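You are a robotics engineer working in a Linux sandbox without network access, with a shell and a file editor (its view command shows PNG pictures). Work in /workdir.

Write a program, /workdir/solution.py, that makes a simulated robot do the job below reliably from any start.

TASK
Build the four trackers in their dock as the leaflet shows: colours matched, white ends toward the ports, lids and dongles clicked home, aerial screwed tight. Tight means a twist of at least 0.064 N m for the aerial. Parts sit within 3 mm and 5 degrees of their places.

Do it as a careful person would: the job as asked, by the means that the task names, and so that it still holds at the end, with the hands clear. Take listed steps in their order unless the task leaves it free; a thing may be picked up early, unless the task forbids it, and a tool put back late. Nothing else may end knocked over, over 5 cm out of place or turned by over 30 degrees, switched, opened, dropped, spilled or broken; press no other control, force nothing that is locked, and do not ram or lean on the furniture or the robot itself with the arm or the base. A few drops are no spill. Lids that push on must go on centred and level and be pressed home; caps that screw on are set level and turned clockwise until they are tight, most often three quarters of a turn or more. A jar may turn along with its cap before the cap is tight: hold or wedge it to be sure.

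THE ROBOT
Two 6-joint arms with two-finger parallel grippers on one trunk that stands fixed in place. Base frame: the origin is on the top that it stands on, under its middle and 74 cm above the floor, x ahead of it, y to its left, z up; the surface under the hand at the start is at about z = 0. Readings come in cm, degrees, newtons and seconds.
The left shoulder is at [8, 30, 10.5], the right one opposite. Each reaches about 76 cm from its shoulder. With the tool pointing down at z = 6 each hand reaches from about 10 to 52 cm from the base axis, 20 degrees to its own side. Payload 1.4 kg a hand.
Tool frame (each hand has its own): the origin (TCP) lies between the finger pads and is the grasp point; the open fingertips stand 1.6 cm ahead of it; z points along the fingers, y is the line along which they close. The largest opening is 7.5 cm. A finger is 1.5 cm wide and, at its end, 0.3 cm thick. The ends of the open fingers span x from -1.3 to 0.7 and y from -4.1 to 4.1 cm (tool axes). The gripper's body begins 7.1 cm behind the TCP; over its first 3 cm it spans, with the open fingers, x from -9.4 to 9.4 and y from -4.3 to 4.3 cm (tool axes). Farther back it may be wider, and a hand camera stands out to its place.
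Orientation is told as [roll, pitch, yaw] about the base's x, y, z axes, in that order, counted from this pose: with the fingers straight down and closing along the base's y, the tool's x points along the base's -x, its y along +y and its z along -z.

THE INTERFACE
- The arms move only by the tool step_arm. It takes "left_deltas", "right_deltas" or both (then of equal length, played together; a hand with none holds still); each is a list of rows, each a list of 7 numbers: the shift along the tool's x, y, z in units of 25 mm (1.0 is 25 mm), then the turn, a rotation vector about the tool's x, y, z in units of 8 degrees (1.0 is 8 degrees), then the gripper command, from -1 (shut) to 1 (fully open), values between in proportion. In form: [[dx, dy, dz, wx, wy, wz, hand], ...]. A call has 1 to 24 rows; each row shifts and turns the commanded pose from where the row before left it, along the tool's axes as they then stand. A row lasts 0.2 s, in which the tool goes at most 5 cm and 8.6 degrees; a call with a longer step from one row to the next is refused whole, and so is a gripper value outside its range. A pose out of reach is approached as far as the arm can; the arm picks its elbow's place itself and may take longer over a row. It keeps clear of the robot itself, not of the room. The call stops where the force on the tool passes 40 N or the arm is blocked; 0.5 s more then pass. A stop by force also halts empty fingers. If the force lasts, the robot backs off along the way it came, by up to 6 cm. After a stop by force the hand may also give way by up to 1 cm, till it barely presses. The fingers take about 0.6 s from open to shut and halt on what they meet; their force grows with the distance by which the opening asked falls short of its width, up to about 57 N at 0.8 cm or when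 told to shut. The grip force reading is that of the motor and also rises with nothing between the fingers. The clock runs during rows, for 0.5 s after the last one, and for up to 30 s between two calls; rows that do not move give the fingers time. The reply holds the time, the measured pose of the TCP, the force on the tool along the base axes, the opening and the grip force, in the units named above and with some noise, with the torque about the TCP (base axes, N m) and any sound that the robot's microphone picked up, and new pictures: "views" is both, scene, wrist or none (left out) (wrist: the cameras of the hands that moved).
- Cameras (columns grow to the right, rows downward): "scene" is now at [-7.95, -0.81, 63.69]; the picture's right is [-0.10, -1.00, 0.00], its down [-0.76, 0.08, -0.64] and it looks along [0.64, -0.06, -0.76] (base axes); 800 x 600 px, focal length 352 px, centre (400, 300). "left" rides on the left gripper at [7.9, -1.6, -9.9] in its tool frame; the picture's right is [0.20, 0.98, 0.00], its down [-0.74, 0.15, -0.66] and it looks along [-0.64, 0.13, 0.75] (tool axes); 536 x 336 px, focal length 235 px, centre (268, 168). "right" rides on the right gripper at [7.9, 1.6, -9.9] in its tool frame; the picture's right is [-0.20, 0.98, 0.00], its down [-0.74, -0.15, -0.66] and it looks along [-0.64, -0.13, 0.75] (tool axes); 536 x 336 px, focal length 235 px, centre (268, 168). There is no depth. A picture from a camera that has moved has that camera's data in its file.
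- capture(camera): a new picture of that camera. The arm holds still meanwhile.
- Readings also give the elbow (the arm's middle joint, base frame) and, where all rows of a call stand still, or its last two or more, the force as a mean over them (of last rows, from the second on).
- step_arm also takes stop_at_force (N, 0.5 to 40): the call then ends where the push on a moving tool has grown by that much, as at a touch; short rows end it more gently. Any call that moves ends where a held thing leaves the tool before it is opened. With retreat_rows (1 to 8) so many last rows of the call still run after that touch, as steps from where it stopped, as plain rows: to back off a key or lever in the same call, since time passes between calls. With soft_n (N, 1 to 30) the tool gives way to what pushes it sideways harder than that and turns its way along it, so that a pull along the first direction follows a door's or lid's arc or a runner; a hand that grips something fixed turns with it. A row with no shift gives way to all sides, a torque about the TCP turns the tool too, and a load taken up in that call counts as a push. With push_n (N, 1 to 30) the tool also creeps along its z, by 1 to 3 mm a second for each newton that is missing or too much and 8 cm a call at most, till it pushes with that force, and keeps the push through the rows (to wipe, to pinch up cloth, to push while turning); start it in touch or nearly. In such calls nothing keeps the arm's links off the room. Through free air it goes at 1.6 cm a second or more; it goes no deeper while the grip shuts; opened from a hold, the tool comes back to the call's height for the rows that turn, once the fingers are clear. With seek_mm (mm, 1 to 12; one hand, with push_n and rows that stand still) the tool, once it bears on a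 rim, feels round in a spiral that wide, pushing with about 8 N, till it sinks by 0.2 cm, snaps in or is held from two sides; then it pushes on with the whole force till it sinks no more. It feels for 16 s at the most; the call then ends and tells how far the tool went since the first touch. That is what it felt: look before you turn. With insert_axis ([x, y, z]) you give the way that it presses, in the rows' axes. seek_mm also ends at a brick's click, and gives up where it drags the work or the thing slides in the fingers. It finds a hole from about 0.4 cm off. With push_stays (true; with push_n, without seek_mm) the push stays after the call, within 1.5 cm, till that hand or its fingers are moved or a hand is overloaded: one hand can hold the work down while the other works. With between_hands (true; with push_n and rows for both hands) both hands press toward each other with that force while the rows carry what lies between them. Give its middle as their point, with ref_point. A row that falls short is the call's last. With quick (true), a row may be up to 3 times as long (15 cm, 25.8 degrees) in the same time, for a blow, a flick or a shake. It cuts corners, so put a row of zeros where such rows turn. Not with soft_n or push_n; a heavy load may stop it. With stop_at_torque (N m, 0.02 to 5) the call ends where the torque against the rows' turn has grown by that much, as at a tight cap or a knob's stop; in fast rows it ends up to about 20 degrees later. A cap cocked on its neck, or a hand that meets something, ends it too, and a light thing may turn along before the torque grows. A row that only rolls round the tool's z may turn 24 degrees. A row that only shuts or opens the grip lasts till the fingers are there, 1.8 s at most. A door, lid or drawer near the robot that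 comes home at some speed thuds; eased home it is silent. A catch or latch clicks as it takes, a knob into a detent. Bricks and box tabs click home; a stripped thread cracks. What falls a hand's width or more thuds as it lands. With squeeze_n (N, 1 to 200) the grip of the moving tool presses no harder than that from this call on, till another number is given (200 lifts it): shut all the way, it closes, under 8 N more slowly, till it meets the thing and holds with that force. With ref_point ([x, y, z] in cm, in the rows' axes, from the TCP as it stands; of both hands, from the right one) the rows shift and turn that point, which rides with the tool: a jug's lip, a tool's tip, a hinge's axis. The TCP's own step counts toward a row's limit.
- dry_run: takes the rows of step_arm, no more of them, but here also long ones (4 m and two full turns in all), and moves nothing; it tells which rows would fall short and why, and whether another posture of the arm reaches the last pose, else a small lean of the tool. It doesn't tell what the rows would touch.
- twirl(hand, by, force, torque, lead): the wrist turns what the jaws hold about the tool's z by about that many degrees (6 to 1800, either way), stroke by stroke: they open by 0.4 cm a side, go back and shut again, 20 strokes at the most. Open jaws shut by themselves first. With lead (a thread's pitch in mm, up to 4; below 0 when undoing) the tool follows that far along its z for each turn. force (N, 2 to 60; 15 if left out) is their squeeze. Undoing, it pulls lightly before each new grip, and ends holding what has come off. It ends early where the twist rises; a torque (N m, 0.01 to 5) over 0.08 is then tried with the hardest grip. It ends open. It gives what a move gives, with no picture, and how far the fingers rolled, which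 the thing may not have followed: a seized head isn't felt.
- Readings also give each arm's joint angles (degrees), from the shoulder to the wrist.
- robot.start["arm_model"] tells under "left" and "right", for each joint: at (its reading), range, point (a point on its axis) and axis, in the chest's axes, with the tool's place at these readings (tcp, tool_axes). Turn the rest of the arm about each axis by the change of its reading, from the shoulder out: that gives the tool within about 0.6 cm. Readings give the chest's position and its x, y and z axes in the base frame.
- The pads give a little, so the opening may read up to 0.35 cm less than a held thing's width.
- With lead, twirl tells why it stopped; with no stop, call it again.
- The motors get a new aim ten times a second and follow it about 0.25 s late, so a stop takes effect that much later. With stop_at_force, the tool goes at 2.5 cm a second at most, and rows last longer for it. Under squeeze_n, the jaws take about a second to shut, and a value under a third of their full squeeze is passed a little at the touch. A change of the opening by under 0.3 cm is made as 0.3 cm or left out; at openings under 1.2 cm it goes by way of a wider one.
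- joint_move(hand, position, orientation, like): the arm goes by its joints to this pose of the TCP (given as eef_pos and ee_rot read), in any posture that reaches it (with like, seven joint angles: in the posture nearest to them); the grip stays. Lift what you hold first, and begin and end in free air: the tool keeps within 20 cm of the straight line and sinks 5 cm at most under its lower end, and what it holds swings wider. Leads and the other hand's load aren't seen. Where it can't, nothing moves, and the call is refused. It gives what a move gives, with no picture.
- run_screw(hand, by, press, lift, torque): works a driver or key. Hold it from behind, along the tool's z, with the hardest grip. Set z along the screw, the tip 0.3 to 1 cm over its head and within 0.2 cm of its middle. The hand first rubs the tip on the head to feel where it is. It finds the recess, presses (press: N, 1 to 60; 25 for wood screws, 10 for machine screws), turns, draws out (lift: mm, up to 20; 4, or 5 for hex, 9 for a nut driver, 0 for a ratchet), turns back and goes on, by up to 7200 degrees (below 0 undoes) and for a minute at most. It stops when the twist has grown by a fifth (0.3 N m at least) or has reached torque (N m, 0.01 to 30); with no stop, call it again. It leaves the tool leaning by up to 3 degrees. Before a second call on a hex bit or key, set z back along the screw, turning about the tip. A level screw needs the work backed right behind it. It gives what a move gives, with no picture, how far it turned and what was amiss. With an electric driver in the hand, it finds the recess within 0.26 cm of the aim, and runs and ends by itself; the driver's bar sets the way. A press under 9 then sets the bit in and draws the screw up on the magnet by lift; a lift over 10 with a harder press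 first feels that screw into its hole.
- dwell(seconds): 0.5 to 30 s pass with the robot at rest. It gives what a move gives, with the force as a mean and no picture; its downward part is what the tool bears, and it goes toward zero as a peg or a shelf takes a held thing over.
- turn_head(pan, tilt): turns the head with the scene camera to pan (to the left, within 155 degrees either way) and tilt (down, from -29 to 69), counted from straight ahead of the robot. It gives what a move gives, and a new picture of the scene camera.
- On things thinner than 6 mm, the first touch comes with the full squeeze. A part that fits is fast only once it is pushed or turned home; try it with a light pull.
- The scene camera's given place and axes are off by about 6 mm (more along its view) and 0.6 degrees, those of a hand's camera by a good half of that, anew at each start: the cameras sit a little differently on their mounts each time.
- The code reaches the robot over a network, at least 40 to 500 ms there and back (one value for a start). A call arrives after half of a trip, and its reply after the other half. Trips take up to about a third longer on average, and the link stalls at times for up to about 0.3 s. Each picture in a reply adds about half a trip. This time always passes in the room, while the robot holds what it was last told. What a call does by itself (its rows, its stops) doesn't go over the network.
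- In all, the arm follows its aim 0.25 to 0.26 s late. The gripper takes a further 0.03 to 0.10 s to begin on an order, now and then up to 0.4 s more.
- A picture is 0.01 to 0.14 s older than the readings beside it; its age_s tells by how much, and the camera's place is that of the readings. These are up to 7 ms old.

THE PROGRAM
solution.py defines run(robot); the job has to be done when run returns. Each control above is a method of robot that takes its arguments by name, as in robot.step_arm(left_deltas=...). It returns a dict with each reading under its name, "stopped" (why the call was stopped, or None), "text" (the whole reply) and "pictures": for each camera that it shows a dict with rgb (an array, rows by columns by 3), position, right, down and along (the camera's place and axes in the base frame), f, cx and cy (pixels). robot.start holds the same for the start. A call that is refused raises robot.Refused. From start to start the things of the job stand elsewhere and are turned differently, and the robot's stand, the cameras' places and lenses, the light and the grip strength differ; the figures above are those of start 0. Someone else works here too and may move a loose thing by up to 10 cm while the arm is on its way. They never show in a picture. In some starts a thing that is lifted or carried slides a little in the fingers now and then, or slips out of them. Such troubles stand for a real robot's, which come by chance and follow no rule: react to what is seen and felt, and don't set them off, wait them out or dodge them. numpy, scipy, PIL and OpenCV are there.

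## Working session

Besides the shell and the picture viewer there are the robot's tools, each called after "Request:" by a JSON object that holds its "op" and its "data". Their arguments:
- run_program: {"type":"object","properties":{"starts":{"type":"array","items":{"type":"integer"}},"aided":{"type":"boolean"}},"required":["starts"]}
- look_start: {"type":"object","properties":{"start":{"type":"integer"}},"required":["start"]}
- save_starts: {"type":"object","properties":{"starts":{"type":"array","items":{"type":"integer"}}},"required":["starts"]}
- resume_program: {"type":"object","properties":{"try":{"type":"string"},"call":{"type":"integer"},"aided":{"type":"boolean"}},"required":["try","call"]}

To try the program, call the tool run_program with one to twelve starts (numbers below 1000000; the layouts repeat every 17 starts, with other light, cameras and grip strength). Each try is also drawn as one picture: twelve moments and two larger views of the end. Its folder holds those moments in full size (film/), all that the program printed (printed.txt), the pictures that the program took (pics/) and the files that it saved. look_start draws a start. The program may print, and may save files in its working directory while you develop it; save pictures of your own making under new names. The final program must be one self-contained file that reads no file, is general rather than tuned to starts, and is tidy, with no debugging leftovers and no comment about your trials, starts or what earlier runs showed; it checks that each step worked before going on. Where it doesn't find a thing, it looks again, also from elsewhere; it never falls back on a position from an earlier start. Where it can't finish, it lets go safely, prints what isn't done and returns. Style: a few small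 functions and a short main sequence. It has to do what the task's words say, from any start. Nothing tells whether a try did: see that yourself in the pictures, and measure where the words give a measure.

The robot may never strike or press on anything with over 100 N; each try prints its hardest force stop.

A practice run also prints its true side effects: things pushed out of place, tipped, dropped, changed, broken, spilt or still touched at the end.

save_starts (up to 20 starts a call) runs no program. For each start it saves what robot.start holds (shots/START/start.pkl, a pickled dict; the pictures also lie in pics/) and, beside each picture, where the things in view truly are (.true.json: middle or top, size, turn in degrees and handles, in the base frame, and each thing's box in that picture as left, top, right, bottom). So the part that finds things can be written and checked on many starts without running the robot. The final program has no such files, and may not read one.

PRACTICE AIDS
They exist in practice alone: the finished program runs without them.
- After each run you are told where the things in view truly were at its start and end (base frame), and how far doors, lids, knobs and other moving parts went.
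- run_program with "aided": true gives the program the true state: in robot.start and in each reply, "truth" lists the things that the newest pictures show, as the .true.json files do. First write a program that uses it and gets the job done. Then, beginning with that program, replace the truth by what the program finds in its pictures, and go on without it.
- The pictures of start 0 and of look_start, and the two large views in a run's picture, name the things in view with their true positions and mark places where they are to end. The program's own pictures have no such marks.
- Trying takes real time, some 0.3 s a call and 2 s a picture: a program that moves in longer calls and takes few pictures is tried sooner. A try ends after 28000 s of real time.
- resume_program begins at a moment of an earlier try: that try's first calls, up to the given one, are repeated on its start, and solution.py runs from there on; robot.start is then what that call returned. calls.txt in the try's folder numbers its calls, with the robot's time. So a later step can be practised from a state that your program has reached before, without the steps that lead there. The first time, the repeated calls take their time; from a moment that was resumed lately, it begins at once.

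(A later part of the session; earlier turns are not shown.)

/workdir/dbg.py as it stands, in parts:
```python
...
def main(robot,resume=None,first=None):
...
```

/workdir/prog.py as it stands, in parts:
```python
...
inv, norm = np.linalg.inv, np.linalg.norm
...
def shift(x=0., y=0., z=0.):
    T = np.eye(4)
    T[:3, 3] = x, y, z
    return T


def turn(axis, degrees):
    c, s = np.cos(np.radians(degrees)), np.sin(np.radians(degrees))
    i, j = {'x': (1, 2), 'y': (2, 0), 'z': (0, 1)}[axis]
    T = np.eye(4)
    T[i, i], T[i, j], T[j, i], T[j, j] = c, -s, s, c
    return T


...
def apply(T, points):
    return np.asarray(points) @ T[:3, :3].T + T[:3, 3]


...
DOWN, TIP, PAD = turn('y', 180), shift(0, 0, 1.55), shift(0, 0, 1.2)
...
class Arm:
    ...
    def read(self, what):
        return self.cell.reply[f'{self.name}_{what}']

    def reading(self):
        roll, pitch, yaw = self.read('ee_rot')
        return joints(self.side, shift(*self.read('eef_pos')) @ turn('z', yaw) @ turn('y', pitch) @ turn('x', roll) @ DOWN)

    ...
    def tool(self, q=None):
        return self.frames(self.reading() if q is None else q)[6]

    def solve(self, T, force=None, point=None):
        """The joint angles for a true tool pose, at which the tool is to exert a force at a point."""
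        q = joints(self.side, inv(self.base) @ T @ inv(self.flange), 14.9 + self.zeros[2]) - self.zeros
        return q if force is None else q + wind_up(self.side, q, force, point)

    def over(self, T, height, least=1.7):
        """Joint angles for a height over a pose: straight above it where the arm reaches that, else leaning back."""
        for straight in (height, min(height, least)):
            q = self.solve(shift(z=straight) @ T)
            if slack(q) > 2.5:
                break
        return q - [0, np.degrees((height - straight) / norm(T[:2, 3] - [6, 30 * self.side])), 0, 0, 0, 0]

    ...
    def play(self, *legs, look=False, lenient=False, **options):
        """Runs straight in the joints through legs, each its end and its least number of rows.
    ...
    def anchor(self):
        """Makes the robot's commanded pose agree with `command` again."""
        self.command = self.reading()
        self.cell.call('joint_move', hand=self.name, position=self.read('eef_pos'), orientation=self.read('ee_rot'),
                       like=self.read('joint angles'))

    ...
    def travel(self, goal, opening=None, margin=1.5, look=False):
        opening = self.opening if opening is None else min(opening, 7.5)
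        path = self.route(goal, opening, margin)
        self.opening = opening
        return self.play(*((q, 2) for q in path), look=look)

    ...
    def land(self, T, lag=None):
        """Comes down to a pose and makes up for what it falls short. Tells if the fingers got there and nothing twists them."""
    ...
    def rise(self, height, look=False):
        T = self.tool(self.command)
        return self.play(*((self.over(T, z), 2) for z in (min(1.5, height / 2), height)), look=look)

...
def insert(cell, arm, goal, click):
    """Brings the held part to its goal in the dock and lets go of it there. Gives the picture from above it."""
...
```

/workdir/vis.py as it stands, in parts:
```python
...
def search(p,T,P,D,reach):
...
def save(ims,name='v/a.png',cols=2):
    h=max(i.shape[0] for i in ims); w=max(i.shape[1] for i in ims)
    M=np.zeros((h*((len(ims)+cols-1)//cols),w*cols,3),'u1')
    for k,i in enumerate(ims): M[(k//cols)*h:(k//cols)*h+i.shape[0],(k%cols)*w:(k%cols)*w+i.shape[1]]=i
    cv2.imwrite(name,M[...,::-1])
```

View /workdir/v/b.png

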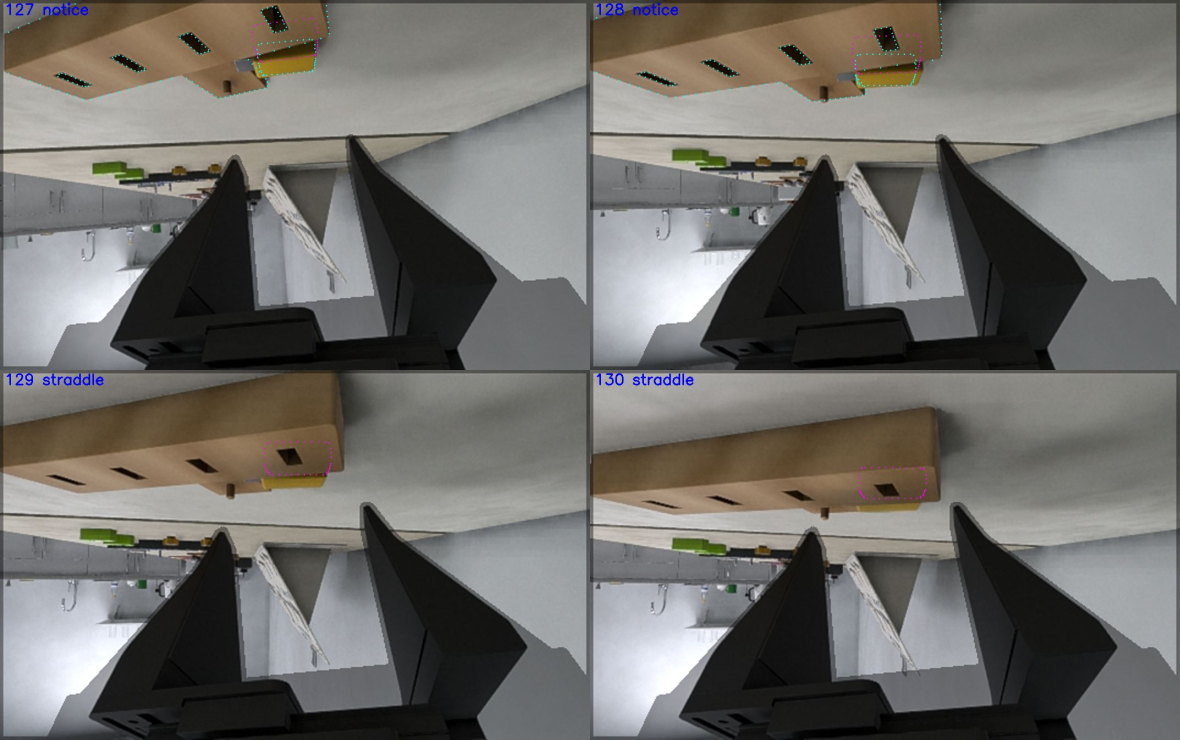

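View /workdir/v/a.png

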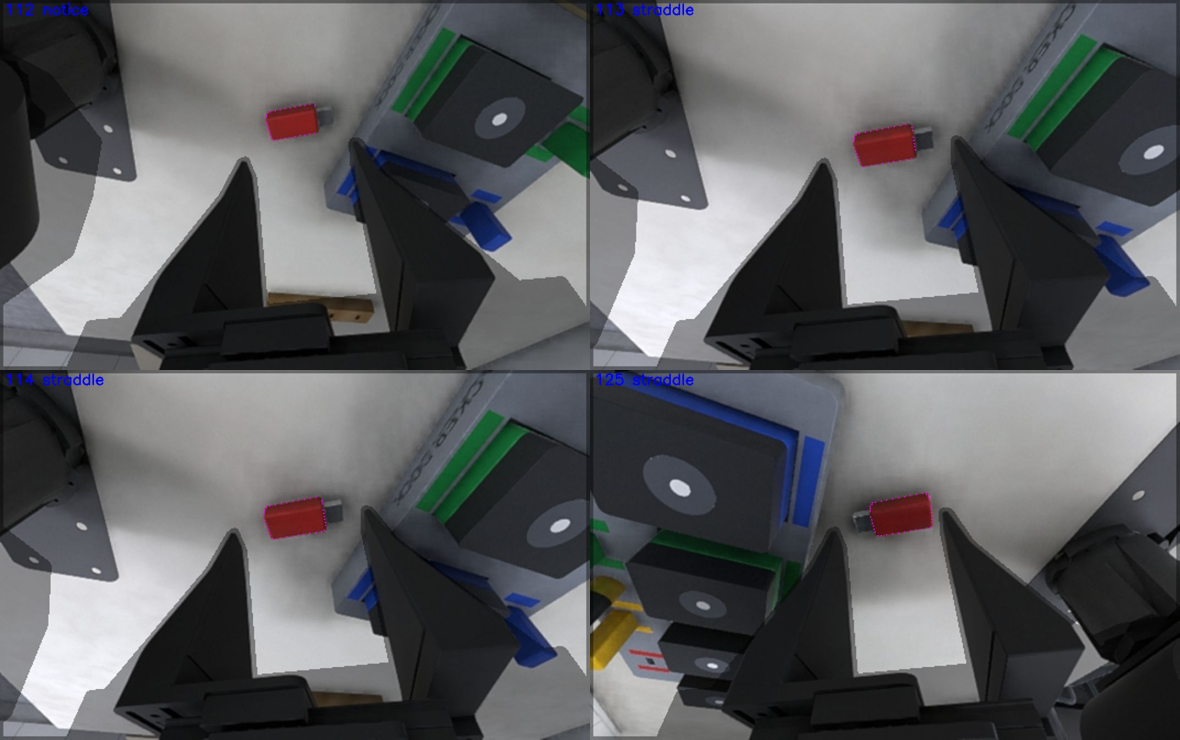

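```bash
cd /workdir; for d in runs/0[5-7]*; do s=${d##*start}; if [ $((s % 17)) = 3 ] && [ -f $d/o.txt ]; then echo $d; grep -A14 "=== install ('dongle', 'yellow')" $d/o.txt | grep -E "plan|straddle|land|took|!!" | sed 's/  */ /g' | cut -c1-200 | head -8; fi; done; cat src/5_cell.py | sed -n 1,285p
```

```text
runs/057_start241
 401 1260 plan 4.5s right ('dongle', 'yellow') [ 68. -32.1 0.7] q0.59 yaw 0 tilt -38 -38 cost 31.0 ASIDE SLANT mm [-0.4, -5.6, -4.2] deg [-15.3, -0.7, -22.4] [39.5 -9. ] up [ 0. 1. -0.]->[0. 1. 0.]
 404 1276 plan 3.9s right ('dongle', 'yellow') [ 67.8 -32. 0.6] q0.64 yaw 0 tilt -38 -38 cost 32.6 ASIDE SLANT mm [1.3, -3.7, -4.1] deg [-8.3, -1.1, -20.2] [19.5 6. ] up [ 0. 1. -0.]->[0. 1. 0.]
 438 1406 plan 1.4s right ('dongle', 'yellow') [ 67.2 -32. 0.9] q0.70 yaw 180 tilt -38 -38 cost 21.0 ASIDE [24.5 9. ] up [ 0.2 -1. -0.1]->[ 0. -1. 0.]
 440 1420 straddle q0.17 mm [0.4, -1.2, -1.0] deg [0.2, 0.1, -0.1] im144
 446 1428 land True 5 open 6.8 mm [-2.0, 0.7, -1.8] deg [-0.9, -1.6, 0.5]
 446 1428 straddle moved mm [0.0, -0.0, 0.0] deg [0.0, -0.0, -0.0] true-est [-6.0, -4.2, -2.5] yaw 143/-36 tilt 93 landed mm [-2.0, 0.7, -1.8] deg [-0.9, -1.6, 0.5]
 448 1431 took w 4.27 of 4.40 43.0
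 453 1443 plan 0.3s left ('dongle', 'yellow') [24.5 9. 0.6] q1.00 yaw 270 tilt 66 -16 cost 6.0 [-3.5 4.4] 
runs/064_start258
 385 1210 plan 4.1s right ('dongle', 'yellow') [ 67.5 -30.8 0.6] q0.86 yaw 180 tilt -45 -45 cost 34.8 ASIDE SLANT mm [-5.9, 0.2, -0.6] deg [-0.1, -0.2, -6.1] [19.5 6. ] up [-0. 1. 0.]->[0. 1. 0.]
 388 1225 straddle q0.00 mm [0.0, 0.0, -0.0] deg [0.0, 0.0, 0.0] im123
 394 1233 land True 5 open 7.0 mm [-2.7, 0.9, 0.7] deg [-0.1, -1.4, 0.5] z/cmd 2.7/-1.6/1N 1.6/-3.8/0N 1.5/-5.0/2N 1.7/-6.2/2N 1.5/-7.5/1N 1.6/-8.7/3N
 394 1233 straddle moved mm [0.0, 0.0, -0.0] deg [0.0, 0.0, 0.0] true-est [-8.5, -16.8, 1.2] yaw 145/-33 tilt 93 landed mm [-2.7, 0.9, 0.7] deg [-0.1, -1.4, 0.5]
 396 1237 took w 4.28 of 4.61 41.5
 401 1249 plan 0.6s right ('dongle', 'yellow') [19.5 6. 0.6] q1.00 yaw 90 tilt 66 0 cost 5.0 [-3.5 4.4] 
 402 1254 plan 0.7s right ('dongle', 'yellow') [19.6 5.2 0.6] q0.92 yaw 90 tilt 78 0 cost 5.3 [-3.5 4.4] 
 405 1265 straddle q0.78 mm [-0.3, 0.3, -0.1] deg [0.1, -0.0, -0.0] im126
runs/076_start292
 449 1436 plan 11.0s right ('dongle', 'yellow') [ 67.1 -31.7 0.6] q0.97 yaw 0 tilt -45 -45 cost 34.4 ASIDE SLANT mm [-5.9, 0.2, -0.4] deg [-0.3, -0.2, -5.6] [ 37. -12.] up [ 0. 1. -0.]->[0. 1. 0.]
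 451 1455 plan 9.1s right ('dongle', 'yellow') [ 67.1 -31.7 0.6] q0.97 yaw 0 tilt -45 -45 cost 36.7 ASIDE SLANT mm [-6.4, 0.7, -2.1] deg [1.4, -0.6, -11.4] [42. -3.] up [ 0. 1. -0.]->[0. 1. 0.]
 453 1468 straddle q0.00 mm [0.0, 0.0, 0.0] deg [-0.0, 0.0, 0.0] im129
 459 1475 land False 5 open 7.2 mm [-1.5, -0.1, -2.2] deg [-0.2, -0.2, -0.6] z/cmd 3.8/-8.2/0N 2.8/-11.3/3N 2.8/-13.5/3N 2.7/-15.7/4N 2.6/-17.9/5N 2.7/-20.0/5N
 460 1478 straddle q0.00 mm [0.0, 0.0, 0.0] deg [-0.0, 0.0, 0.0] im130
 466 1485 land True 5 open 7.2 mm [-1.6, 0.3, -1.7] deg [-0.3, -0.7, -0.1] z/cmd 5.4/-0.7/-0N 2.8/-5.0/-0N 3.0/-7.1/2N 2.8/-9.5/4N 2.7/-11.7/5N 2.3/-13.9/5N
 466 1485 straddle moved mm [0.0, 0.0, 0.0] deg [-0.0, 0.0, 0.0] true-est [-5.0, -6.8, 1.2] yaw 143/147 tilt 93 landed mm [-1.6, 0.3, -1.7] deg [-0.3, -0.7, -0.1]
 467 1487 !! take the fingers did not close on it
# ---------------------------------------------------------------- The robot and what it knows of its surroundings

# How far things may be off at first: the dock (x, y, turn), the head's camera, and each arm's base, zeros and hand.
UNKNOWN = np.r_[3, 3, .05, .5, .5, .9, [.009] * 3,
                np.tile([.3, .3, .3, .015, .015, .005, .5, .7, 1, 1.5, 2.5, 2.5, *[.04] * 3, *[.003] * 3], 2)]
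UNEXPLAINED = doubt(.06, .06, .05, .12, .12, .12)
SURE, CLOSE = .55, 40  # the quality from which a sighting is trusted, and the distance of a close look
HEAD_AIMS = [(100, 69), (-100, 69), (45, 52), (-45, 52), (0, 52)]
FROM_BASE = norm(abs(PLAN[..., :2] - [6, 0]) - [0, 30], axis=2)


class Cell:
    """Holds the loose things, the fitted ones (in the dock's frame), and a running estimate of all that is UNKNOWN."""

    def __init__(self, robot):
        self.robot, self.reply, self.sounds, self.setbacks, self.slid, self.tight = robot, robot.start, '', 0, False, False
        self.arms = [Arm(self, name) for name in SIDE]
        self.loose, self.fitted, self.distrusted, self.origin, self.leaflet, self.focus = [], [], [], None, None, None
        self.belief, self.variance, self.head = np.zeros(45), np.eye(45), np.eye(4)

    def call(self, control, **arguments):
        try:
            self.reply = getattr(self.robot, control)(**arguments)
        except self.robot.Refused as refusal:
            raise Trouble(f'{control} was refused: {refusal}')
        self.sounds += str(self.reply.get('heard', ''))
        return self.reply

    def assume(self, belief):
        error = belief * UNKNOWN
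        self.dock, self.head = self.origin @ pose([*error[:2], 0, 0, 0, error[2]]), pose(error[3:9])
        for arm, part in zip(self.arms, error[9:].reshape(2, 18)):
            arm.assume(part)

    def assembly(self, dock=None):
        """The parts that are in the dock."""
        return [Thing(thing.name, (self.dock if dock is None else dock) @ thing.T) for thing in self.fitted]

    def furniture(self):
        return [block(self.dock @ shift(z=-DOCK_TOP / 2), DOCK.half * [1, 1, .5]),
                block(self.leaflet @ BOARD @ shift(0, 15.3, -3), [21, 15.3, 3]), *STAND]

    def obstacles(self, arm, but=None):
        """What an arm has to keep clear of while the other one is parked."""
        other = self.arms[arm is self.arms[0]]
        blocks = [b for thing in self.loose + self.assembly() if thing is not but for b in thing.blocks()]
        wall = block(self.leaflet @ shift(0, 31), [150, 10, 90])
        return np.array(blocks + self.furniture() + other.limbs(PARK) + [FOOT[other.name], wall])

    def body(self, *arms):
        blocks = STAND + list(FOOT.values()) + [limb for arm in arms for limb in arm.limbs(arm.reading())]
        return [outline(b) for b in blocks]

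    def whim(self):
        """A random cost, so that what has failed is not tried in just the same way again."""
        return rng.uniform(0, 2 * self.setbacks)

    def park(self, but=None):
        for arm in self.arms:
            if arm is not but and abs(arm.command - PARK).max() > 4:
                arm.travel(PARK)

    # Looking

    def sight_dock(self, shot, others=()):
        """Fits the dock in a picture and learns from it. Gives its pose as the picture has it, or None."""
        def expect(belief):
            self.assume(belief)
            return inv(shot.camera()) @ self.dock

        def linearise(belief):
            moved = [expect(belief + step) for step in 1e-3 * np.eye(45)]
            here = expect(belief)
            return here, np.array([vector(inv(here) @ T) for T in moved]).T / 1e-3

        here, H = linearise(self.belief)
        shot.T, others = shot.camera(), [(thing.model, thing.T) for thing in [*self.assembly(), *others]]
        prior = 3 * (H @ self.variance @ H.T + UNEXPLAINED) + doubt(.2, .2, .1, .2, .2, .4)
        seen, agreed, information = fit_model(shot, DOCK, self.dock, prior, others, self.dock)
        if agreed < .55:
            return None
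        seen, noise, belief = inv(shot.T) @ seen, inv(information + 1e-3 * np.eye(6)) + UNEXPLAINED, self.belief
        for again in (True, False):
            gain = self.variance @ H.T @ inv(H @ self.variance @ H.T + noise)
            belief = self.belief + gain @ (vector(inv(here) @ seen) + H @ (belief - self.belief))
            if again:
                here, H = linearise(belief)
        self.belief, self.variance = belief, self.variance - gain @ H @ self.variance + np.diag([1e-5] * 3 + [1e-4] * 42)
        self.assume(belief)
        shot.T = shot.camera()
        return shot.T @ seen

    def distrust(self, thing, at_most=1.):
        """Lowers the trust in a sighting, and in later ones of that place from afar."""
        thing.quality = min(.6 * thing.quality, at_most)
        self.distrusted.append(thing)

    def notice(self, shot, reach):
        """Brings the loose things up to date with a picture, as far as `reach`. Only a close look rules a thing out."""
        eye, fresh = shot.T[:3, 3], []
        for thing in list(self.loose):
            distance, shown = norm(thing.T[:3, 3] - eye), self.shown(shot, thing)
            if distance < reach and not thing.perched and shown > (.45 if thing.kind == 'rack' else .75):
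                height = .15 if eye[2] - thing.T[2, 3] > .5 * distance else .7  # seen from the side, the arm's sag shows
                again = recognise(shot, thing.name, thing.T, doubt(.7, .7, height, 1, 1, 3), self.around(thing))
                if again.quality > SURE:
                    self.loose.remove(thing)
                    fresh.append(again)
                elif distance < CLOSE:
                    self.distrust(thing, 2 * again.quality)
        hidden = [outline(b) for b in self.furniture()[:2]] + [apply(t.T, CORNERS * t.model.half) for t in self.assembly()]
        region = (norm(PLAN - eye, axis=2) < reach) & (FROM_BASE < 72) & (apply(inv(self.leaflet), PLAN)[..., 1] < 20)
        view = PlanView(shot, 1, hidden, self.body(), region)
        self.cover = np.where(view.free & (self.cover <= 0), np.where(view.label >= BARE, 1, -1), self.cover)
        fresh += find_things(view, fresh + [thing for thing in self.loose if thing.quality > SURE], self.setbacks > 0)
        for rack in [thing for thing in fresh if thing.kind == 'rack' and self.lacks(AERIAL, SURE)]:
            fresh.append(recognise(shot, AERIAL, rack.T @ SOCKET, doubt(.3, .3, .2, 1, 1, 3), [(rack.model, rack.T)]))
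        for thing in fresh:
            if norm(thing.T[:3, 3] - eye) < CLOSE and thing.quality > SURE:
                self.distrusted = [other for other in self.distrusted if not thing.overlaps(other)]
            thing.quality *= .6 ** sum(map(thing.overlaps, self.distrusted))
        ranked, self.loose = sorted(fresh + self.loose, key=lambda thing: -thing.quality - .2 * (thing in fresh)), []
        for thing in ranked:
            if thing.quality > (.3 if self.lacks(thing.name, SURE) else SURE) and not any(map(thing.overlaps, self.loose)):
                self.loose.append(thing)

    def count(self, name, quality):
        return sum(thing.name == name and thing.quality > quality for thing in self.loose + self.fitted)

    def lacks(self, name, quality=0):
        return self.count(name, quality) < STOCK[name]

    def shown(self, shot, thing):
        """The share of a thing that a picture should show."""
        eye, points = shot.T[:3, 3], apply(thing.T, thing.model.points)
        depth = render(self.around(thing), eye, unit(points - eye))[0]
        return shot.shows(points) * np.mean(depth > norm(points - eye, axis=1) - 1.5)

    def around(self, thing):
        """The models that may hide a thing or show behind it."""
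        others = [t for t in self.loose + self.assembly() if t.name != thing.name or not t.overlaps(thing)]
        near = [(t.model, t.T) for t in others if norm(t.T[:3, 3] - thing.T[:3, 3]) < 12]
        return near + [(DOCK, self.dock)] * bool(self.off_dock(thing) < 7)

    def off_dock(self, thing):
        return norm(np.maximum(abs(apply(inv(self.dock), thing.T[:3, 3])) - DOCK.half, 0)[:2])

    def head_shot(self, pan, tilt):
        picture = self.call('turn_head', pan=pan, tilt=tilt)['pictures']['scene']
        given = pose(vector(frame(picture['position'], unit(picture['down']), unit(picture['along']))))
        return Shot(picture, lambda: given @ self.head, self.body(*self.arms))

    def seek_dock(self, shots):
        """Searches pictures for the dock, wherever it may stand, and begins its estimate afresh."""
        fits = [fit_model(shot, DOCK, T, doubt(.5, .5, .6, .6, .6, 1.5), [(t.model, t.T) for t in self.assembly(T)])
                for shot in shots for T in find_dock(shot)]
        dock, agreed, _ = max(fits, key=lambda found: found[1], default=(None, 0, None))
        if agreed < .55:
            raise Trouble('the dock is not to be seen')
        self.origin = shift(*dock[:2, 3], DOCK_TOP) @ turn('z', yaw_of(dock))
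        self.belief[:3], self.variance[:3], self.variance[:, :3] = 0, 0, 0
        self.variance[:3, :3] = np.eye(3)
        for shot in shots:
            self.sight_dock(shot)

    def survey(self):
        """Parks the arms and looks over the whole table with the head. Gives the pictures."""
        self.park()
        shots = [self.head_shot(pan + rng.uniform(-8, 8) * (self.setbacks > 1), tilt) for pan, tilt in HEAD_AIMS][::-1]
        if self.origin is None or all([self.sight_dock(shot) is None for shot in shots[:3]]):
            self.seek_dock(shots[:3])
        for shot in shots:
            shot.T = shot.camera()
        self.leaflet = max((find_leaflet(shot) for shot in shots[:3]), key=lambda found: found[1])[0]
        self.cover = np.zeros(PLAN.shape[:2], np.float32)  # 1: bare table, -1: something else, 0: not in any picture
        self.visited = []
        for shot in shots:
            self.notice(shot, 115)
        if self.lacks(AERIAL) and not self.setbacks:
            self.loose += [Thing(AERIAL, thing.T @ SOCKET, .5) for thing in self.loose if thing.kind == 'rack']
        return shots

    def audit(self):
        """Strikes off the fitted parts that are not in their places, judging each stack from its top."""
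        shots = self.survey()
        for part in self.fitted[::-1]:
            if not any(part.overlaps(other) and other.T[2, 3] > part.T[2, 3] for other in self.fitted):
                thing = Thing(part.name, self.dock @ part.T)
                seen = [recognise(shot, thing.name, thing.T, doubt(.2, .2, .15, 2, 2, 2), self.around(thing), margin=9)
                        for shot in shots if self.shown(shot, thing) > .75]
                if seen and not any(found.quality > .45 and apart(found.T, thing.T)[0] < .5 for found in seen):
                    self.fitted.remove(part)

    def viewpoints(self, arm, target, margin, height):
        """Some postures from which a hand's camera has a point in view, from about this far above."""
        blocks, found = self.obstacles(arm), []
        for _ in range(2500):
            R = turn('z', rng.uniform(0, 360)) @ DOWN @ turn('y', rng.normal(0, 16)) @ turn('x', rng.normal(0, 13))
            camera = R @ arm.mount
            ray = camera[:3, :3] @ [rng.uniform(-.5, .5), rng.uniform(-.45, 0), 1]
            T = shift(*target + ray * rng.uniform(.8, 1.2) * height / min(ray[2], -.01) - camera[:3, 3]) @ R
            q = arm.solve(T)
            if unit(ray)[2] < -.4 and slack(q) > 5 and arm.clearance(q, blocks, 7.5, floor=1.5) > margin:
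                found += [q] * bool(arm.self_clearance(q, 7.5) > 2.5)
            if len(found) == 25:
                break
        return sorted(found, key=lambda q: norm(arm.tool(q)[:3, 3] - target))[:15]

    def view_anew(self, arm, target, margin, height, been):
        """A hand's picture of a point, from a side unlike those that the hand has been at."""
        choices = self.viewpoints(arm, target, margin, height)
        if choices:
            self.park(but=arm)
            been.append(max(choices, key=lambda q: min((norm(q - other) for other in been), default=0)))
            return arm.travel(been[-1], 7.5, margin, look=True)

    def calibrate(self, arm):
        """Shows the dock to a hand's camera from several sides."""
        been, sighted = [], 0
        for _ in range(12):
            shot = self.view_anew(arm, apply(self.dock, [rng.uniform(-8, 8), 0, 0]), 3 if sighted < 2 else 2, 18.5, been)
            if shot and arm.outlined < .6:
                arm.mount, arm.outlined = camera_mount(self.reply['pictures'][arm.name], arm.name)
            sighted += bool(shot) and arm.outlined >= .6 and self.sight_dock(shot) is not None
            if sighted == 6:
                return
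        if sighted < 3:
            raise Trouble(f'the {arm.name} hand cannot see the dock')

    def locate(self, lost):
        """Looks from three sides for a part that may have fallen or been knocked over near its last known place."""
        near, been, shots = lost.T[:3, 3] * [1, 1, 0], [], []
        for arm in sorted(self.arms, key=lambda arm: -arm.side * near[1]):
            shots = shots or [shot for _ in range(3) if (shot := self.view_anew(arm, near + [0, 0, 2], 3.5, 21, been))]
        known = [thing for thing in self.loose if thing is not lost]
        for shot in shots:
            vivid = cv2.dilate(np.float32(np.ptp(shot.rgb, axis=2) > .2 + .2 * shot.rgb.max(2)), np.ones((9, 9)))
            shot.free = shot.without([outline(self.furniture()[1])]) * np.maximum(shot.without(self.body()), vivid)
            self.sight_dock(shot)
        scene = [(DOCK, self.dock), *((t.model, t.T) for t in known + self.assembly() if norm(t.T[:3, 3] - near) < 28)]
        if shots:
            thing = fallen(shots, scene, lost.name, near)
            self.loose = known + [thing] * bool(thing)
            self.distrusted += [lost] * (not thing)

    def explore(self):
        """Looks with a hand at a doubtful thing, or else at the likeliest place that no picture has explained."""
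        points, cover = PLAN[::5, ::5], self.cover[::5, ::5]
        known = self.furniture() + list(FOOT.values()) + [b for thing in self.loose for b in thing.blocks()]
        likely = (distances(points.reshape(-1, 3), np.array(known)).min(0) > 2.5).reshape(cover.shape) & (cover <= 0)
        likely = cv2.blur(np.float32(likely & (FROM_BASE[::5, ::5] < 62)), (4, 4)) * (apply(inv(self.leaflet), points)[..., 1] < 10)
        table = cv2.GaussianBlur(cover, (0, 0), 7) / (cv2.GaussianBlur(abs(cover), (0, 0), 7) + .03)
        likely *= np.exp(4 * table - (norm(points - self.dock[:3, 3], axis=2) / 45) ** 2)
        doubtful = [t.T[:3, 3] for t in sorted(self.loose, key=lambda t: t.quality)
                    if (self.lacks(t.name, SURE) if t.quality <= SURE else self.count(t.name, SURE) > STOCK[t.name])]
        doubtful = [point for point in doubtful if all(norm(point - other) > 2 for other in self.visited)]
        target = doubtful[0] if doubtful else points.reshape(-1, 3)[likely.argmax()]
        self.cover[norm(PLAN - target, axis=2) < 4] = 1
        self.visited.append(target)
        for arm in sorted(self.arms, key=lambda arm: -arm.side * target[1]):
            for q in sorted(self.viewpoints(arm, target, 4, 24), key=lambda q: apart(arm.tool(q), self.dock)[0])[:1]:
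                self.park(but=arm)
                return self.notice(arm.travel(q, 7.5, 2.5, look=True), 42)

    def take_stock(self):
        """Looks for all that the head has not made out."""
        for _ in range(8):
            if any(self.lacks(name, SURE) for name in STOCK):
                self.explore()

    def find(self, name):
        """The loose things of this name, fallen ones before all. If none is known, looks again, and from elsewhere."""
        for search in range(14):
            found = [thing for thing in self.loose if thing.name == name and (thing.quality > SURE or search > 9)]
            if found:
                return [thing for thing in found if thing.perched or thing.upset() or not self.off_dock(thing)][:1] or found
            if search == 1:
                self.survey()
            elif search in (5, 9):
                lost = [thing.T for thing in self.distrusted if thing.name == name and search == 5]
                self.locate(Thing(name, [self.dock, *lost][-1]))
            elif search or any(thing.name == name for thing in self.loose):
                self.explore()
        raise Trouble('it is not to be found')
```

```bash
cd /workdir; grep -n "^46[0-9] " runs/076_start292/calls.txt | cut -c1-150; cat > solution.py <<'EOF'
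def run(robot):
    def show(r):
        print(r['right_width'], r['right_grip_force'], r['right_force'], r['right_eef_pos'])
        r=robot.turn_head(pan=-25,tilt=35)
        print([(t['name'],t['centre'],t['yaw'],t['tilt']) for t in r['truth'] if 'yellow dongle' in t['name'] or 'holder' in t['name']])
    show(robot.step_arm(right_deltas=[[0]*6+[7.2/3.75-1]],views='wrist'))
    show(robot.step_arm(right_deltas=[[0]*6+[-1]],squeeze_n=4,views='wrist'))
    show(robot.step_arm(right_deltas=[[0]*6+[-1]],squeeze_n=4,views='wrist'))
    show(robot.step_arm(right_deltas=[[0]*6+[-1]],squeeze_n=45,views='wrist'))
EOF
```

```text
460:460 1477.5 s step_arm
461:461 1480.1 s step_arm
462:462 1481.0 s step_arm
463:463 1482.0 s step_arm
464:464 1482.9 s step_arm
465:465 1483.9 s step_arm
466:466 1484.8 s step_arm
467:467 1487.2 s step_arm
468:468 1488.5 s step_arm
469:469 1489.6 s step_arm
```

Request:
{"op": "resume_program", "data": {"try": "076_start292", "call": 466, "aided": true}}

```text
start 292: the program ran to its end; ended at 1499 s after 8 calls; force stops 0; side effects: none; picture: runs/077_start292/film.png
truly, at the start (base frame, cm): charging dock middle [23.0, -9.8, 1.8], turned 50.0 degrees; red tracker shell middle [19.8, 22.8, 1.0], turned -179.0 degrees; battery middle [-1.2, 8.6, 0.8], turned -134.0 degrees; yellow tracker shell middle [-12.4, 0.6, 1.0], turned -127.0 degrees; battery middle [14.2, 4.3, 0.8], turned 57.0 degrees; green tracker shell middle [8.2, 14.8, 1.0], turned 12.0 degrees; battery middle [20.1, 7.8, 0.8], turned 153.0 degrees; blue tracker shell middle [-6.5, -16.7, 1.0], turned 81.0 degrees; battery middle [25.6, 12.3, 0.8], turned 162.0 degrees; tracker lid middle [57.1, -24.8, 0.7], turned 118.0 degrees; tracker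 lid middle [27.7, -30.3, 0.7], turned -43.0 degrees; yellow dongle middle [66.6, -32.4, 0.7], turned 144.0 degrees; tracker lid middle [47.9, -16.1, 0.7], turned -117.0 degrees; green dongle middle [38.7, -35.7, 0.6], turned 115.0 degrees; tracker lid middle [39.0, -12.9, 0.7], turned -65.0 degrees; blue dongle middle [47.1, -33.9, 0.6], turned -74.0 degrees
truly, at the end (base frame, cm): charging dock middle [23.0, -9.7, 1.8], turned 50.0 degrees; red tracker shell middle [18.0, -19.1, 3.0], turned 50.0 degrees; yellow tracker shell middle [22.4, -13.8, 3.0], turned 50.0 degrees; green tracker shell middle [26.9, -8.4, 3.0], turned 50.0 degrees; blue tracker shell middle [31.4, -3.0, 3.0], turned 50.0 degrees; tracker lid middle [31.4, -3.0, 4.3], turned 50.0 degrees; red dongle middle [12.9, -15.0, 3.9], turned 50.0 degrees; tracker lid middle [22.4, -13.8, 4.3], turned 50.0 degrees; tracker lid middle [26.9, -8.4, 4.3], turned -130.0 degrees; green dongle middle [38.7, -35.7, 0.6], turned 115.0 degrees; tracker lid middle [18.0, -19.1, 4.3], turned 50.0 degrees; blue dongle middle [47.1, -33.9, 0.6], turned -74.0 degrees; aerial middle [19.7, -6.9, 6.9], turned 50.0 degrees; dongle holder middle [64.2, -35.6, 0.9], turned -19.0 degrees; thumb nut middle [86.6, -64.7, 0.8], turned 45.0 degrees; spirit level middle [71.4, -70.7, 0.9], turned 52.0 degrees
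7.17 0.1 [-3.2, 1.1, 4.2] [66.15, -31.7, 1.71]
[('yellow dongle', [66.6, -32.4, 0.7], 143.0, 93), ('dongle holder', [64.1, -35.7, 0.9], -19.0, 0)]
0.0 0.2 [0.6, 0.5, 0.2] [66.25, -31.92, 1.21]
[('dongle holder', [64.2, -35.6, 0.9], -19.0, 0)]
0.0 0.1 [0.0, -0.4, 0.1] [66.24, -31.93, 1.19]
[('dongle holder', [64.2, -35.6, 0.9], -19.0, 0)]
0.0 0.0 [0.1, -0.3, 1.2] [66.23, -31.94, 1.16]
[('dongle holder', [64.2, -35.6, 0.9], -19.0, 0)]
```

```bash
cd /workdir; ls runs/077_start292/pics | head -30; python3 - <<'EOF'
import cv2,glob,numpy as np
from vis import save
F=sorted(glob.glob('/workdir/runs/077_start292/pics/*right.*g'))[-4:]
S=sorted(glob.glob('/workdir/runs/077_start292/pics/*scene.*g'))[-4:]
a=[cv2.resize(cv2.imread(f)[0:168,130:398],None,fx=2,fy=2,interpolation=cv2.INTER_CUBIC)[...,::-1] for f in F[:2]]
b=[cv2.resize(cv2.imread(f)[244:328,333:467],(536,336),interpolation=cv2.INTER_CUBIC)[...,::-1] for f in S[:2]]
save(a+b,'/workdir/v/a.png',2)
EOF
```

```text
520_right.json
520_right.png
521_scene.json
521_scene.png
522_right.json
522_right.png
523_scene.json
523_scene.png
524_right.json
524_right.png
525_scene.json
525_scene.png
526_right.json
526_right.png
527_scene.json
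527_scene.png
```

View /workdir/v/a.png

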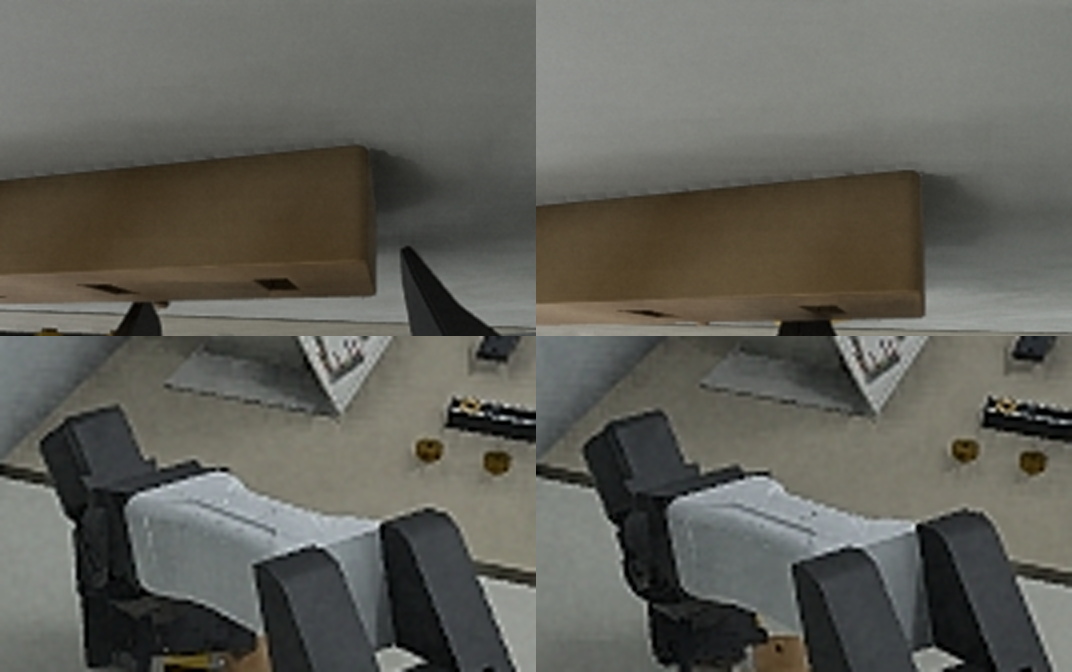

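```bash
cd /workdir; cat > solution.py <<'EOF'
import sys
sys.path.insert(0, '/workdir')
import dbg, prog
from prog import *
def first(c):
    arm=c.arms[1]; arm.anchor(); arm.opening=7.2; arm.rise(6)
    for colour,tilt,F in (('green',0,4),('blue',-35,4),('green',-45,8)):
        th=[t for t in c.loose if t.name==('dongle',colour)][0]
        def tr():
            return [(t['centre'],t['yaw'],t['tilt']) for t in dbg.S['truth'] if colour+' dongle' in t['name']]
        az=np.degrees(np.arctan2(th.T[1,3]+30,th.T[0,3]-6))
        p=apply(th.T,[0,0,.5])
        T=shift(p[0],p[1],1.2+.6*abs(np.sin(np.radians(tilt))))@turn('z',az)@DOWN@turn('y',tilt)@inv(TIP)
        arm.travel(arm.over(T,4),0,look=True); print(colour,'before',tr(),th.T[:3,3])
        arm.land(T)
        way=np.array([0,-1.,0]) if tilt!=-35 else np.array([-1.,0,0])
        tip=lambda T:apply(T,TIP[:3,3])
        arm.play((arm.solve(T,[0,0,-F],tip(T)),3),lenient=True); print(tip(arm.tool()),arm.read('force'))
        E=shift(*4*way)@T
        arm.play((arm.solve(E,[0,0,-F]+.8*F*way,tip(E)),12),lenient=True); print(tip(arm.tool()),arm.read('force'))
        arm.play((arm.reading(),2)); arm.rise(6,look=True); print('after',tr())
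        if tr(): th.T[:2,3]=tr()[0][0][:2]
    raise SystemExit
def run(robot):
    dbg.main(robot,'/workdir/runs/076_start292/ck/449.pkl',first)
EOF
```

```text
(no output)
```

Request:
{"op": "resume_program", "data": {"try": "076_start292", "call": 466, "aided": true}}

```text
start 292: the program ran to its end; ended at 1532 s after 29 calls; force stops 0; side effects: none; picture: runs/078_start292/film.png
truly, at the start (base frame, cm): charging dock middle [23.0, -9.8, 1.8], turned 50.0 degrees; red tracker shell middle [19.8, 22.8, 1.0], turned -179.0 degrees; battery middle [-1.2, 8.6, 0.8], turned -134.0 degrees; yellow tracker shell middle [-12.4, 0.6, 1.0], turned -127.0 degrees; battery middle [14.2, 4.3, 0.8], turned 57.0 degrees; green tracker shell middle [8.2, 14.8, 1.0], turned 12.0 degrees; battery middle [20.1, 7.8, 0.8], turned 153.0 degrees; blue tracker shell middle [-6.5, -16.7, 1.0], turned 81.0 degrees; battery middle [25.6, 12.3, 0.8], turned 162.0 degrees; tracker lid middle [57.1, -24.8, 0.7], turned 118.0 degrees; tracker lid middle [27.7, -30.3, 0.7], turned -43.0 degrees; yellow dongle middle [66.6, -32.4, 0.7], turned 144.0 degrees; tracker lid middle [47.9, -16.1, 0.7], turned -117.0 degrees; green dongle middle [38.7, -35.7, 0.6], turned 115.0 degrees; tracker lid middle [39.0, -12.9, 0.7], turned -65.0 degrees; blue dongle middle [47.1, -33.9, 0.6], turned -74.0 degrees
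truly, at the end (base frame, cm): charging dock middle [23.0, -9.7, 1.8], turned 50.0 degrees; red tracker shell middle [18.0, -19.1, 3.0], turned 50.0 degrees; yellow tracker shell middle [22.4, -13.8, 3.0], turned 50.0 degrees; green tracker shell middle [26.9, -8.4, 3.0], turned 50.0 degrees; blue tracker shell middle [31.4, -3.0, 3.0], turned 50.0 degrees; tracker lid middle [31.4, -3.0, 4.3], turned 50.0 degrees; red dongle middle [12.9, -15.0, 3.9], turned 50.0 degrees; tracker lid middle [22.4, -13.8, 4.3], turned 50.0 degrees; yellow dongle middle [66.6, -32.4, 0.7], turned 143.0 degrees; tracker lid middle [26.9, -8.4, 4.3], turned -130.0 degrees; green dongle middle [38.7, -42.4, 0.6], turned 103.0 degrees; tracker lid middle [18.0, -19.1, 4.3], turned 50.0 degrees; blue dongle middle [43.3, -33.8, 0.6], turned -72.0 degrees; aerial middle [19.7, -6.9, 6.9], turned 50.0 degrees; dongle holder middle [64.1, -35.7, 0.9], turned -19.0 degrees; leaflet middle [52.4, 6.5, 13.3], turned -45.0 degrees
452 green before [([38.7, -35.7, 0.6], 115.0, 90)] [ 39.27 -35.56   0.75]
459 [ 39.9  -35.3    1.39] [0.2, 0.4, 4.4]
460 [ 39.76 -39.81   1.44] [-2.7, 0.7, 3.6]
462 after [([38.6, -39.6, 0.6], 115.0, 90)]
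463 blue before [([47.1, -33.9, 0.6], -74.0, 90)] [ 47.45 -33.19   0.72]
467 [ 47.4  -33.27   1.83] [-0.4, 0.6, 4.4]
468 [ 43.14 -33.2    1.75] [3.6, -0.2, 5.9]
470 after [([43.3, -33.8, 0.6], -72.0, 90)]
471 green before [([38.6, -39.6, 0.6], 115.0, 90)] [ 38.6  -39.6    0.75]
475 [ 39.39 -39.33   1.87] [0.6, -1.3, 7.7]
476 [ 37.92 -44.1    0.78] [-0.7, 4.9, 5.2]
478 after [([38.7, -42.4, 0.6], 103.0, 90)]
calls 478 fitted 14 real 17s
```

```bash
cd /workdir; cat > t61.py <<'EOF'
import re,glob,sys,numpy as np
R=[]
for f in sorted(sum((glob.glob(f'runs/{r}*/o.txt') for r in sys.argv[1:]),[])):
    L=open(f).read().split('\n')
    for i,l in enumerate(L):
        m=re.search(r"^\s*(\d+).* land (\w+) (\d) open (\S+) mm (\[.*?\]) deg (\[.*?\]) z/cmd (.*)",l)
        if not m: continue
        st=np.array([[float(x) for x in s[:-1].split('/')] for s in m.group(7).split()])
        nxt=next((x for x in L[i+1:i+12] if re.search(r' took | !! | land |twirl|touch',x)),'')
        out='took' if ' took ' in nxt else 'again' if ' land ' in nxt else 'FAIL' if '!!' in nxt else 'other'
        R.append((f.split('/')[1],m.group(1),m.group(2),st,out,m.group(6)))
print(len(R))
F=np.array([r[3][:,2].max() for r in R]); print('force hist',np.unique(F,return_counts=True))
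for r in R:
    if r[2]=='False' or r[3][:,2].max()>=6: print(r[0][:3],r[0][9:],r[1],r[2],r[4],r[5],' '.join('%.0f/%.0f/%.0f'%tuple(s) for s in r[3]))
EOF
python3 t61.py 064 066 068 076 | cut -c1-150
```

```text
918
force hist (array([-1.,  0.,  1.,  2.,  3.,  4.,  5.,  6.,  7.,  8., 10., 11., 12.,
       13., 14., 18., 19., 20., 22., 30.]), array([ 17, 423, 355,  49,  24,  11,  10,   4,   5,   3,   1,   3,   3,
         4,   1,   1,   1,   1,   1,   1]))
064 258 352 True took [-0.3, -0.9, 0.1] 2/-1/4 2/-3/4 2/-5/5 2/-7/4 2/-9/6 2/-10/6
064 271 257 False again [0.0, -0.1, -0.1] -2/1/1 -2/3/0 -2/5/-0 -2/6/-0 -1/8/-1 4/9/-1
064 271 311 True took [0.6, 0.1, -0.3] 2/-4/5 2/-5/5 2/-6/6 1/-8/5 1/-9/7 1/-10/8
066 255 822 True FAIL [0.9, 0.5, 0.0] 2/-5/3 2/-7/4 2/-9/4 2/-10/7 2/-12/6 2/-14/7
066 257 70 False again [-0.1, 0.4, 0.1] 4/-2/8 3/-5/9 3/-8/11 4/-10/14 4/-13/16 4/-16/19
066 257 77 False again [0.1, 1.8, 0.0] 3/-2/8 3/-5/10 4/-8/12 4/-10/14 5/-14/17 6/-18/20
066 257 84 False took [-0.1, 0.8, -0.0] 4/-2/5 4/-5/10 4/-8/12 4/-11/13 4/-14/15 4/-17/18
066 257 615 False again [-0.3, -0.6, 0.1] 5/-6/4 5/-9/5 4/-13/7 4/-17/9 4/-20/9 4/-23/11
066 257 622 False again [-0.4, -1.0, 0.1] 5/-3/0 5/-7/6 4/-11/6 4/-14/8 4/-18/8 4/-21/8
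066 257 629 False took [-0.4, -0.8, -0.0] 5/-5/4 5/-9/6 4/-13/7 4/-16/8 4/-20/10 4/-23/12
066 259 809 True took [0.4, -0.1, 0.2] 7/-5/6 -0/-10/3
066 259 964 True took [0.5, -0.3, -0.0] 2/-5/4 2/-6/4 1/-7/5 1/-8/5 1/-9/6
066 260 64 True took [1.2, -0.8, -0.6] 10/-9/4 2/-17/2 -1/-18/8
066 260 428 False again [-1.5, -1.8, 0.5] 9/-2/12 7/-9/22 -4/-14/0 -4/-12/6
066 260 569 True took [-0.1, 0.2, 0.5] 2/-5/5 2/-6/4 1/-7/5 2/-8/6 2/-10/5 2/-11/7
066 260 1113 False again [0.3, 1.6, -0.3] 6/-4/4 6/-9/6 6/-14/8 7/-19/9 7/-24/11 8/-30/13
066 260 1120 False again [1.3, -0.2, 0.4] 6/-1/5 6/-6/7 6/-11/10 6/-16/10 6/-20/13 5/-25/14
066 260 1127 False took [0.8, 0.1, 0.2] 6/-2/4 6/-7/7 6/-12/7 6/-17/10 6/-21/12 6/-26/13
068 281 101 False again [-0.1, -1.6, 0.1] 9/-7/2
068 281 104 False again [0.1, -2.0, 0.4] 6/-2/1 5/-7/2
068 283 279 False again [0.2, -1.2, 0.1] 3/-5/4 3/-7/4 3/-10/5 2/-12/7 3/-13/6 2/-16/7
068 283 286 False again [-0.5, -0.8, 0.2] 8/0/0 3/-6/3 3/-9/6 3/-11/4 3/-13/7 3/-16/7
068 283 293 False took [-0.4, -0.2, 0.2] 4/-2/0 3/-5/4 3/-8/4 3/-10/6 3/-12/7 2/-14/7
076 286 412 False other [-0.1, 0.3, -0.1] 1/-1/2 -1/-2/1 -2/-1/-1 -3/1/1 -3/3/-1 3/6/-1
076 288 369 False FAIL [-1.7, 1.1, -0.4] 12/-2/16 9/-11/22 8/-18/30
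076 291 185 True took [-0.2, 0.3, 0.3] 1/-2/2 1/-3/3 1/-4/5 1/-5/6
076 291 290 False again [-0.3, 1.1, 0.7] 2/-2/4 2/-4/7 3/-6/8 3/-8/9 3/-10/9 4/-13/11
076 291 297 False again [-0.1, 1.3, 0.9] 3/-2/5 3/-4/7 3/-7/8 3/-9/9 4/-12/12 4/-15/13
076 291 304 False took [-0.2, 1.6, 0.9] 2/-2/5 3/-4/4 3/-6/8 3/-9/10 4/-11/11 4/-14/12
076 292 167 True took [-0.2, 1.0, -0.4] 2/-1/6 2/-2/4 2/-3/7 2/-4/8 2/-6/8 2/-7/11
076 292 459 False again [-0.2, -0.2, -0.6] 4/-8/0 3/-11/3 3/-14/3 3/-16/4 3/-18/5 3/-20/5
076 292 491 False again [-1.6, -0.2, -0.1] 9/-6/3 9/-13/7 8/-20/9 8/-26/9 8/-33/12 8/-39/13
076 292 498 False again [-1.8, -0.0, -0.0] 10/-5/3 9/-13/7 9/-20/8 8/-27/8 8/-34/12 8/-40/12
076 292 504 False FAIL [-1.6, -0.5, -0.1] 10/-4/2 9/-11/7 9/-18/7 8/-25/9 9/-32/10
```

```bash
cd /workdir; cat > t62.py <<'EOF'
import re,glob,sys,numpy as np
R=[]
for f in sorted(sum((glob.glob(f'runs/{r}*/o.txt') for r in sys.argv[1:]),[])):
    last=None
    for l in open(f):
        m=re.search(r"^\s*(\d+).* plan \S+s (\w+) \('(\w+)'.*?(\[.*?\]) q.* tilt (\S+) \S+ cost (\S+) (.*)",l)
        if m: last=m
        if last and (' took ' in l or '!! take' in l):
            if 'SLANT' in last.group(7) or '!!' in l: R.append((float(last.group(6)),f.split('/')[1].replace('start',''),last.group(1),last.group(3),re.sub(' +',' ',last.group(4)),last.group(5),'SLANT' in last.group(7),'ok' if ' took ' in l else l.split('take')[1][:25].strip()))
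            last=None
for r in sorted(R): print(*r)
EOF
python3 t62.py 06 076
```

```text
0.0 060_254 194 lid [ 21.3 -38.3 0.6] 0 False it is not under the hand
0.0 068_276 230 lid [ 44.6 -32.8 0.6] 0 False it is not under the hand
0.0 068_279 276 battery [12.3 4.4 0.8] 0 False the fingers did not clos
0.0 068_279 410 battery [12.3 4.9 0.7] 0 False the fingers did not clos
0.5 066_259 391 battery [48.8 25.9 0.7] -8 False it has slipped from the
0.6 066_257 503 lid [32.1 0.4 0.7] -8 False it has slipped from the
0.6 066_259 468 lid [27. 6. 0.7] 0 False the fingers did not clos
0.6 068_279 112 shell [ 13.1 -19.6 0.8] 8 False the fingers did not clos
0.6 068_279 235 shell [22. 9. 0.9] -8 False the fingers did not clos
0.7 066_257 202 shell [20.2 33.5 0.9] 8 False it has slipped from the
1.1 068_279 359 battery [ 6.5 11.6 0.8] 0 False the fingers did not clos
1.3 066_260 471 battery [51.3 21.9 0.2] -8 False it has slipped from the
1.3 068_279 337 battery [ 6.5 11.6 0.8] -8 False the fingers did not clos
1.4 066_260 1134 battery [27. -3. 0.8] 0 False it lies the other way up
1.7 068_279 317 battery [43. -6.4 0.7] 8 False the fingers did not clos
2.0 060_248 81 shell [37.5 8.2 0.7] -8 False the right arm stopped: s
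2.0 066_255 290 battery [ 25.1 -14.2 3.9] 0 False the fingers did not clos
2.1 068_279 297 battery [45.1 -6. 0.4] 0 False the fingers did not clos
2.5 066_259 316 battery [29.9 14.4 0.4] -16 False it has slipped from the
2.8 066_255 80 shell [39.8 35.7 0.7] 0 False it has slipped from the
3.5 066_255 307 battery [ 25.1 -14.1 3.8] 8 False the fingers did not clos
4.5 066_255 813 dongle [ 44.2 -29.8 0.3] -66 False it has slipped from the
4.7 068_280 171 battery [ 15.3 -24.4 0.8] 16 False the right arm stopped: o
4.9 076_288 364 dongle [ 21. -30.8 0.6] 0 False the right arm stopped: s
5.0 068_279 155 shell [ 13.5 -20.3 0.8] 8 False the fingers did not clos
5.1 064_267 368 dongle [ 37.5 -39. 0.5] 66 False it is not under the hand
5.1 068_279 478 battery [-0.8 -9.7 0.8] 8 False the fingers did not clos
5.6 068_279 134 shell [ 13.5 -20.2 0.8] 8 False the fingers did not clos
5.7 064_258 220 battery [-0.8 8.8 0.9] 8 False it is not under the hand
6.1 068_279 454 battery [-1.3 -9.4 0.7] 8 False the fingers did not clos
8.3 068_279 523 battery [-0.8 -9.7 0.8] 8 False the fingers did not clos
9.1 068_279 546 battery [-0.8 -9.7 0.7] 8 False the fingers did not clos
9.2 068_278 300 dongle [ 51.7 -48.1 0.7] -16 False it is not under the hand
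9.2 068_279 501 battery [-0.8 -9.7 0.7] 8 False the fingers did not clos
9.5 068_279 431 battery [-1.8 -9.3 0.5] 8 False the fingers did not clos
9.7 066_259 555 lid [ 15.8 -22.7 0.7] -8 False the right arm stopped: o
10.2 066_259 534 lid [ 15.8 -22.7 0.7] -8 False joint_move was refused:
10.8 066_255 614 lid [ 60.6 -38.6 0.7] 24 True ok
11.7 076_289 247 lid [ 60.3 -38.9 0.7] -24 True ok
12.2 076_292 127 shell [28.6 7. 2.2] 0 False the fingers did not clos
12.4 066_259 857 dongle [ 16.3 -30.3 0.7] 24 False it has slipped from the
12.6 068_279 593 battery [ 0.2 -10. 0.7] 24 False the fingers did not clos
14.6 066_260 957 battery [27. 0. 1.5] -8 False it lies the other way up
16.5 066_255 590 lid [ 60.8 -38.8 0.5] 31 True it has slipped from the
16.5 068_279 570 battery [-0.2 -9.9 0.7] 31 False the fingers did not clos
17.4 066_260 1324 battery [24.5 0. 1.5] 0 False it lies the other way up
17.5 064_258 119 shell [-12.3 0.6 0.9] -31 True ok
17.8 068_279 618 battery [ 0.2 -10. 0.7] 24 True the fingers did not clos
18.7 066_259 913 dongle [ 16. -30.4 0.6] 8 True ok
18.9 066_259 582 lid [ 20.6 -32.8 0.7] 0 False it lies the other way up
20.9 066_260 58 aerial [ 48.7 -15.3 0.7] -8 True ok
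21.0 076_292 483 dongle [ 72.1 -33.5 0.9] -31 True the fingers did not clos
21.5 066_259 599 lid [ 20.6 -32.8 0.7] -8 True ok
29.2 066_260 440 battery [27. 3.2 0.8] 40 False it lies the other way up
31.3 066_260 246 shell [22. 3. 0.9] 40 False the right arm stopped: o
34.8 064_258 385 dongle [ 67.5 -30.8 0.6] -45 True ok
36.7 076_292 451 dongle [ 67.1 -31.7 0.6] -45 True the fingers did not clos
```

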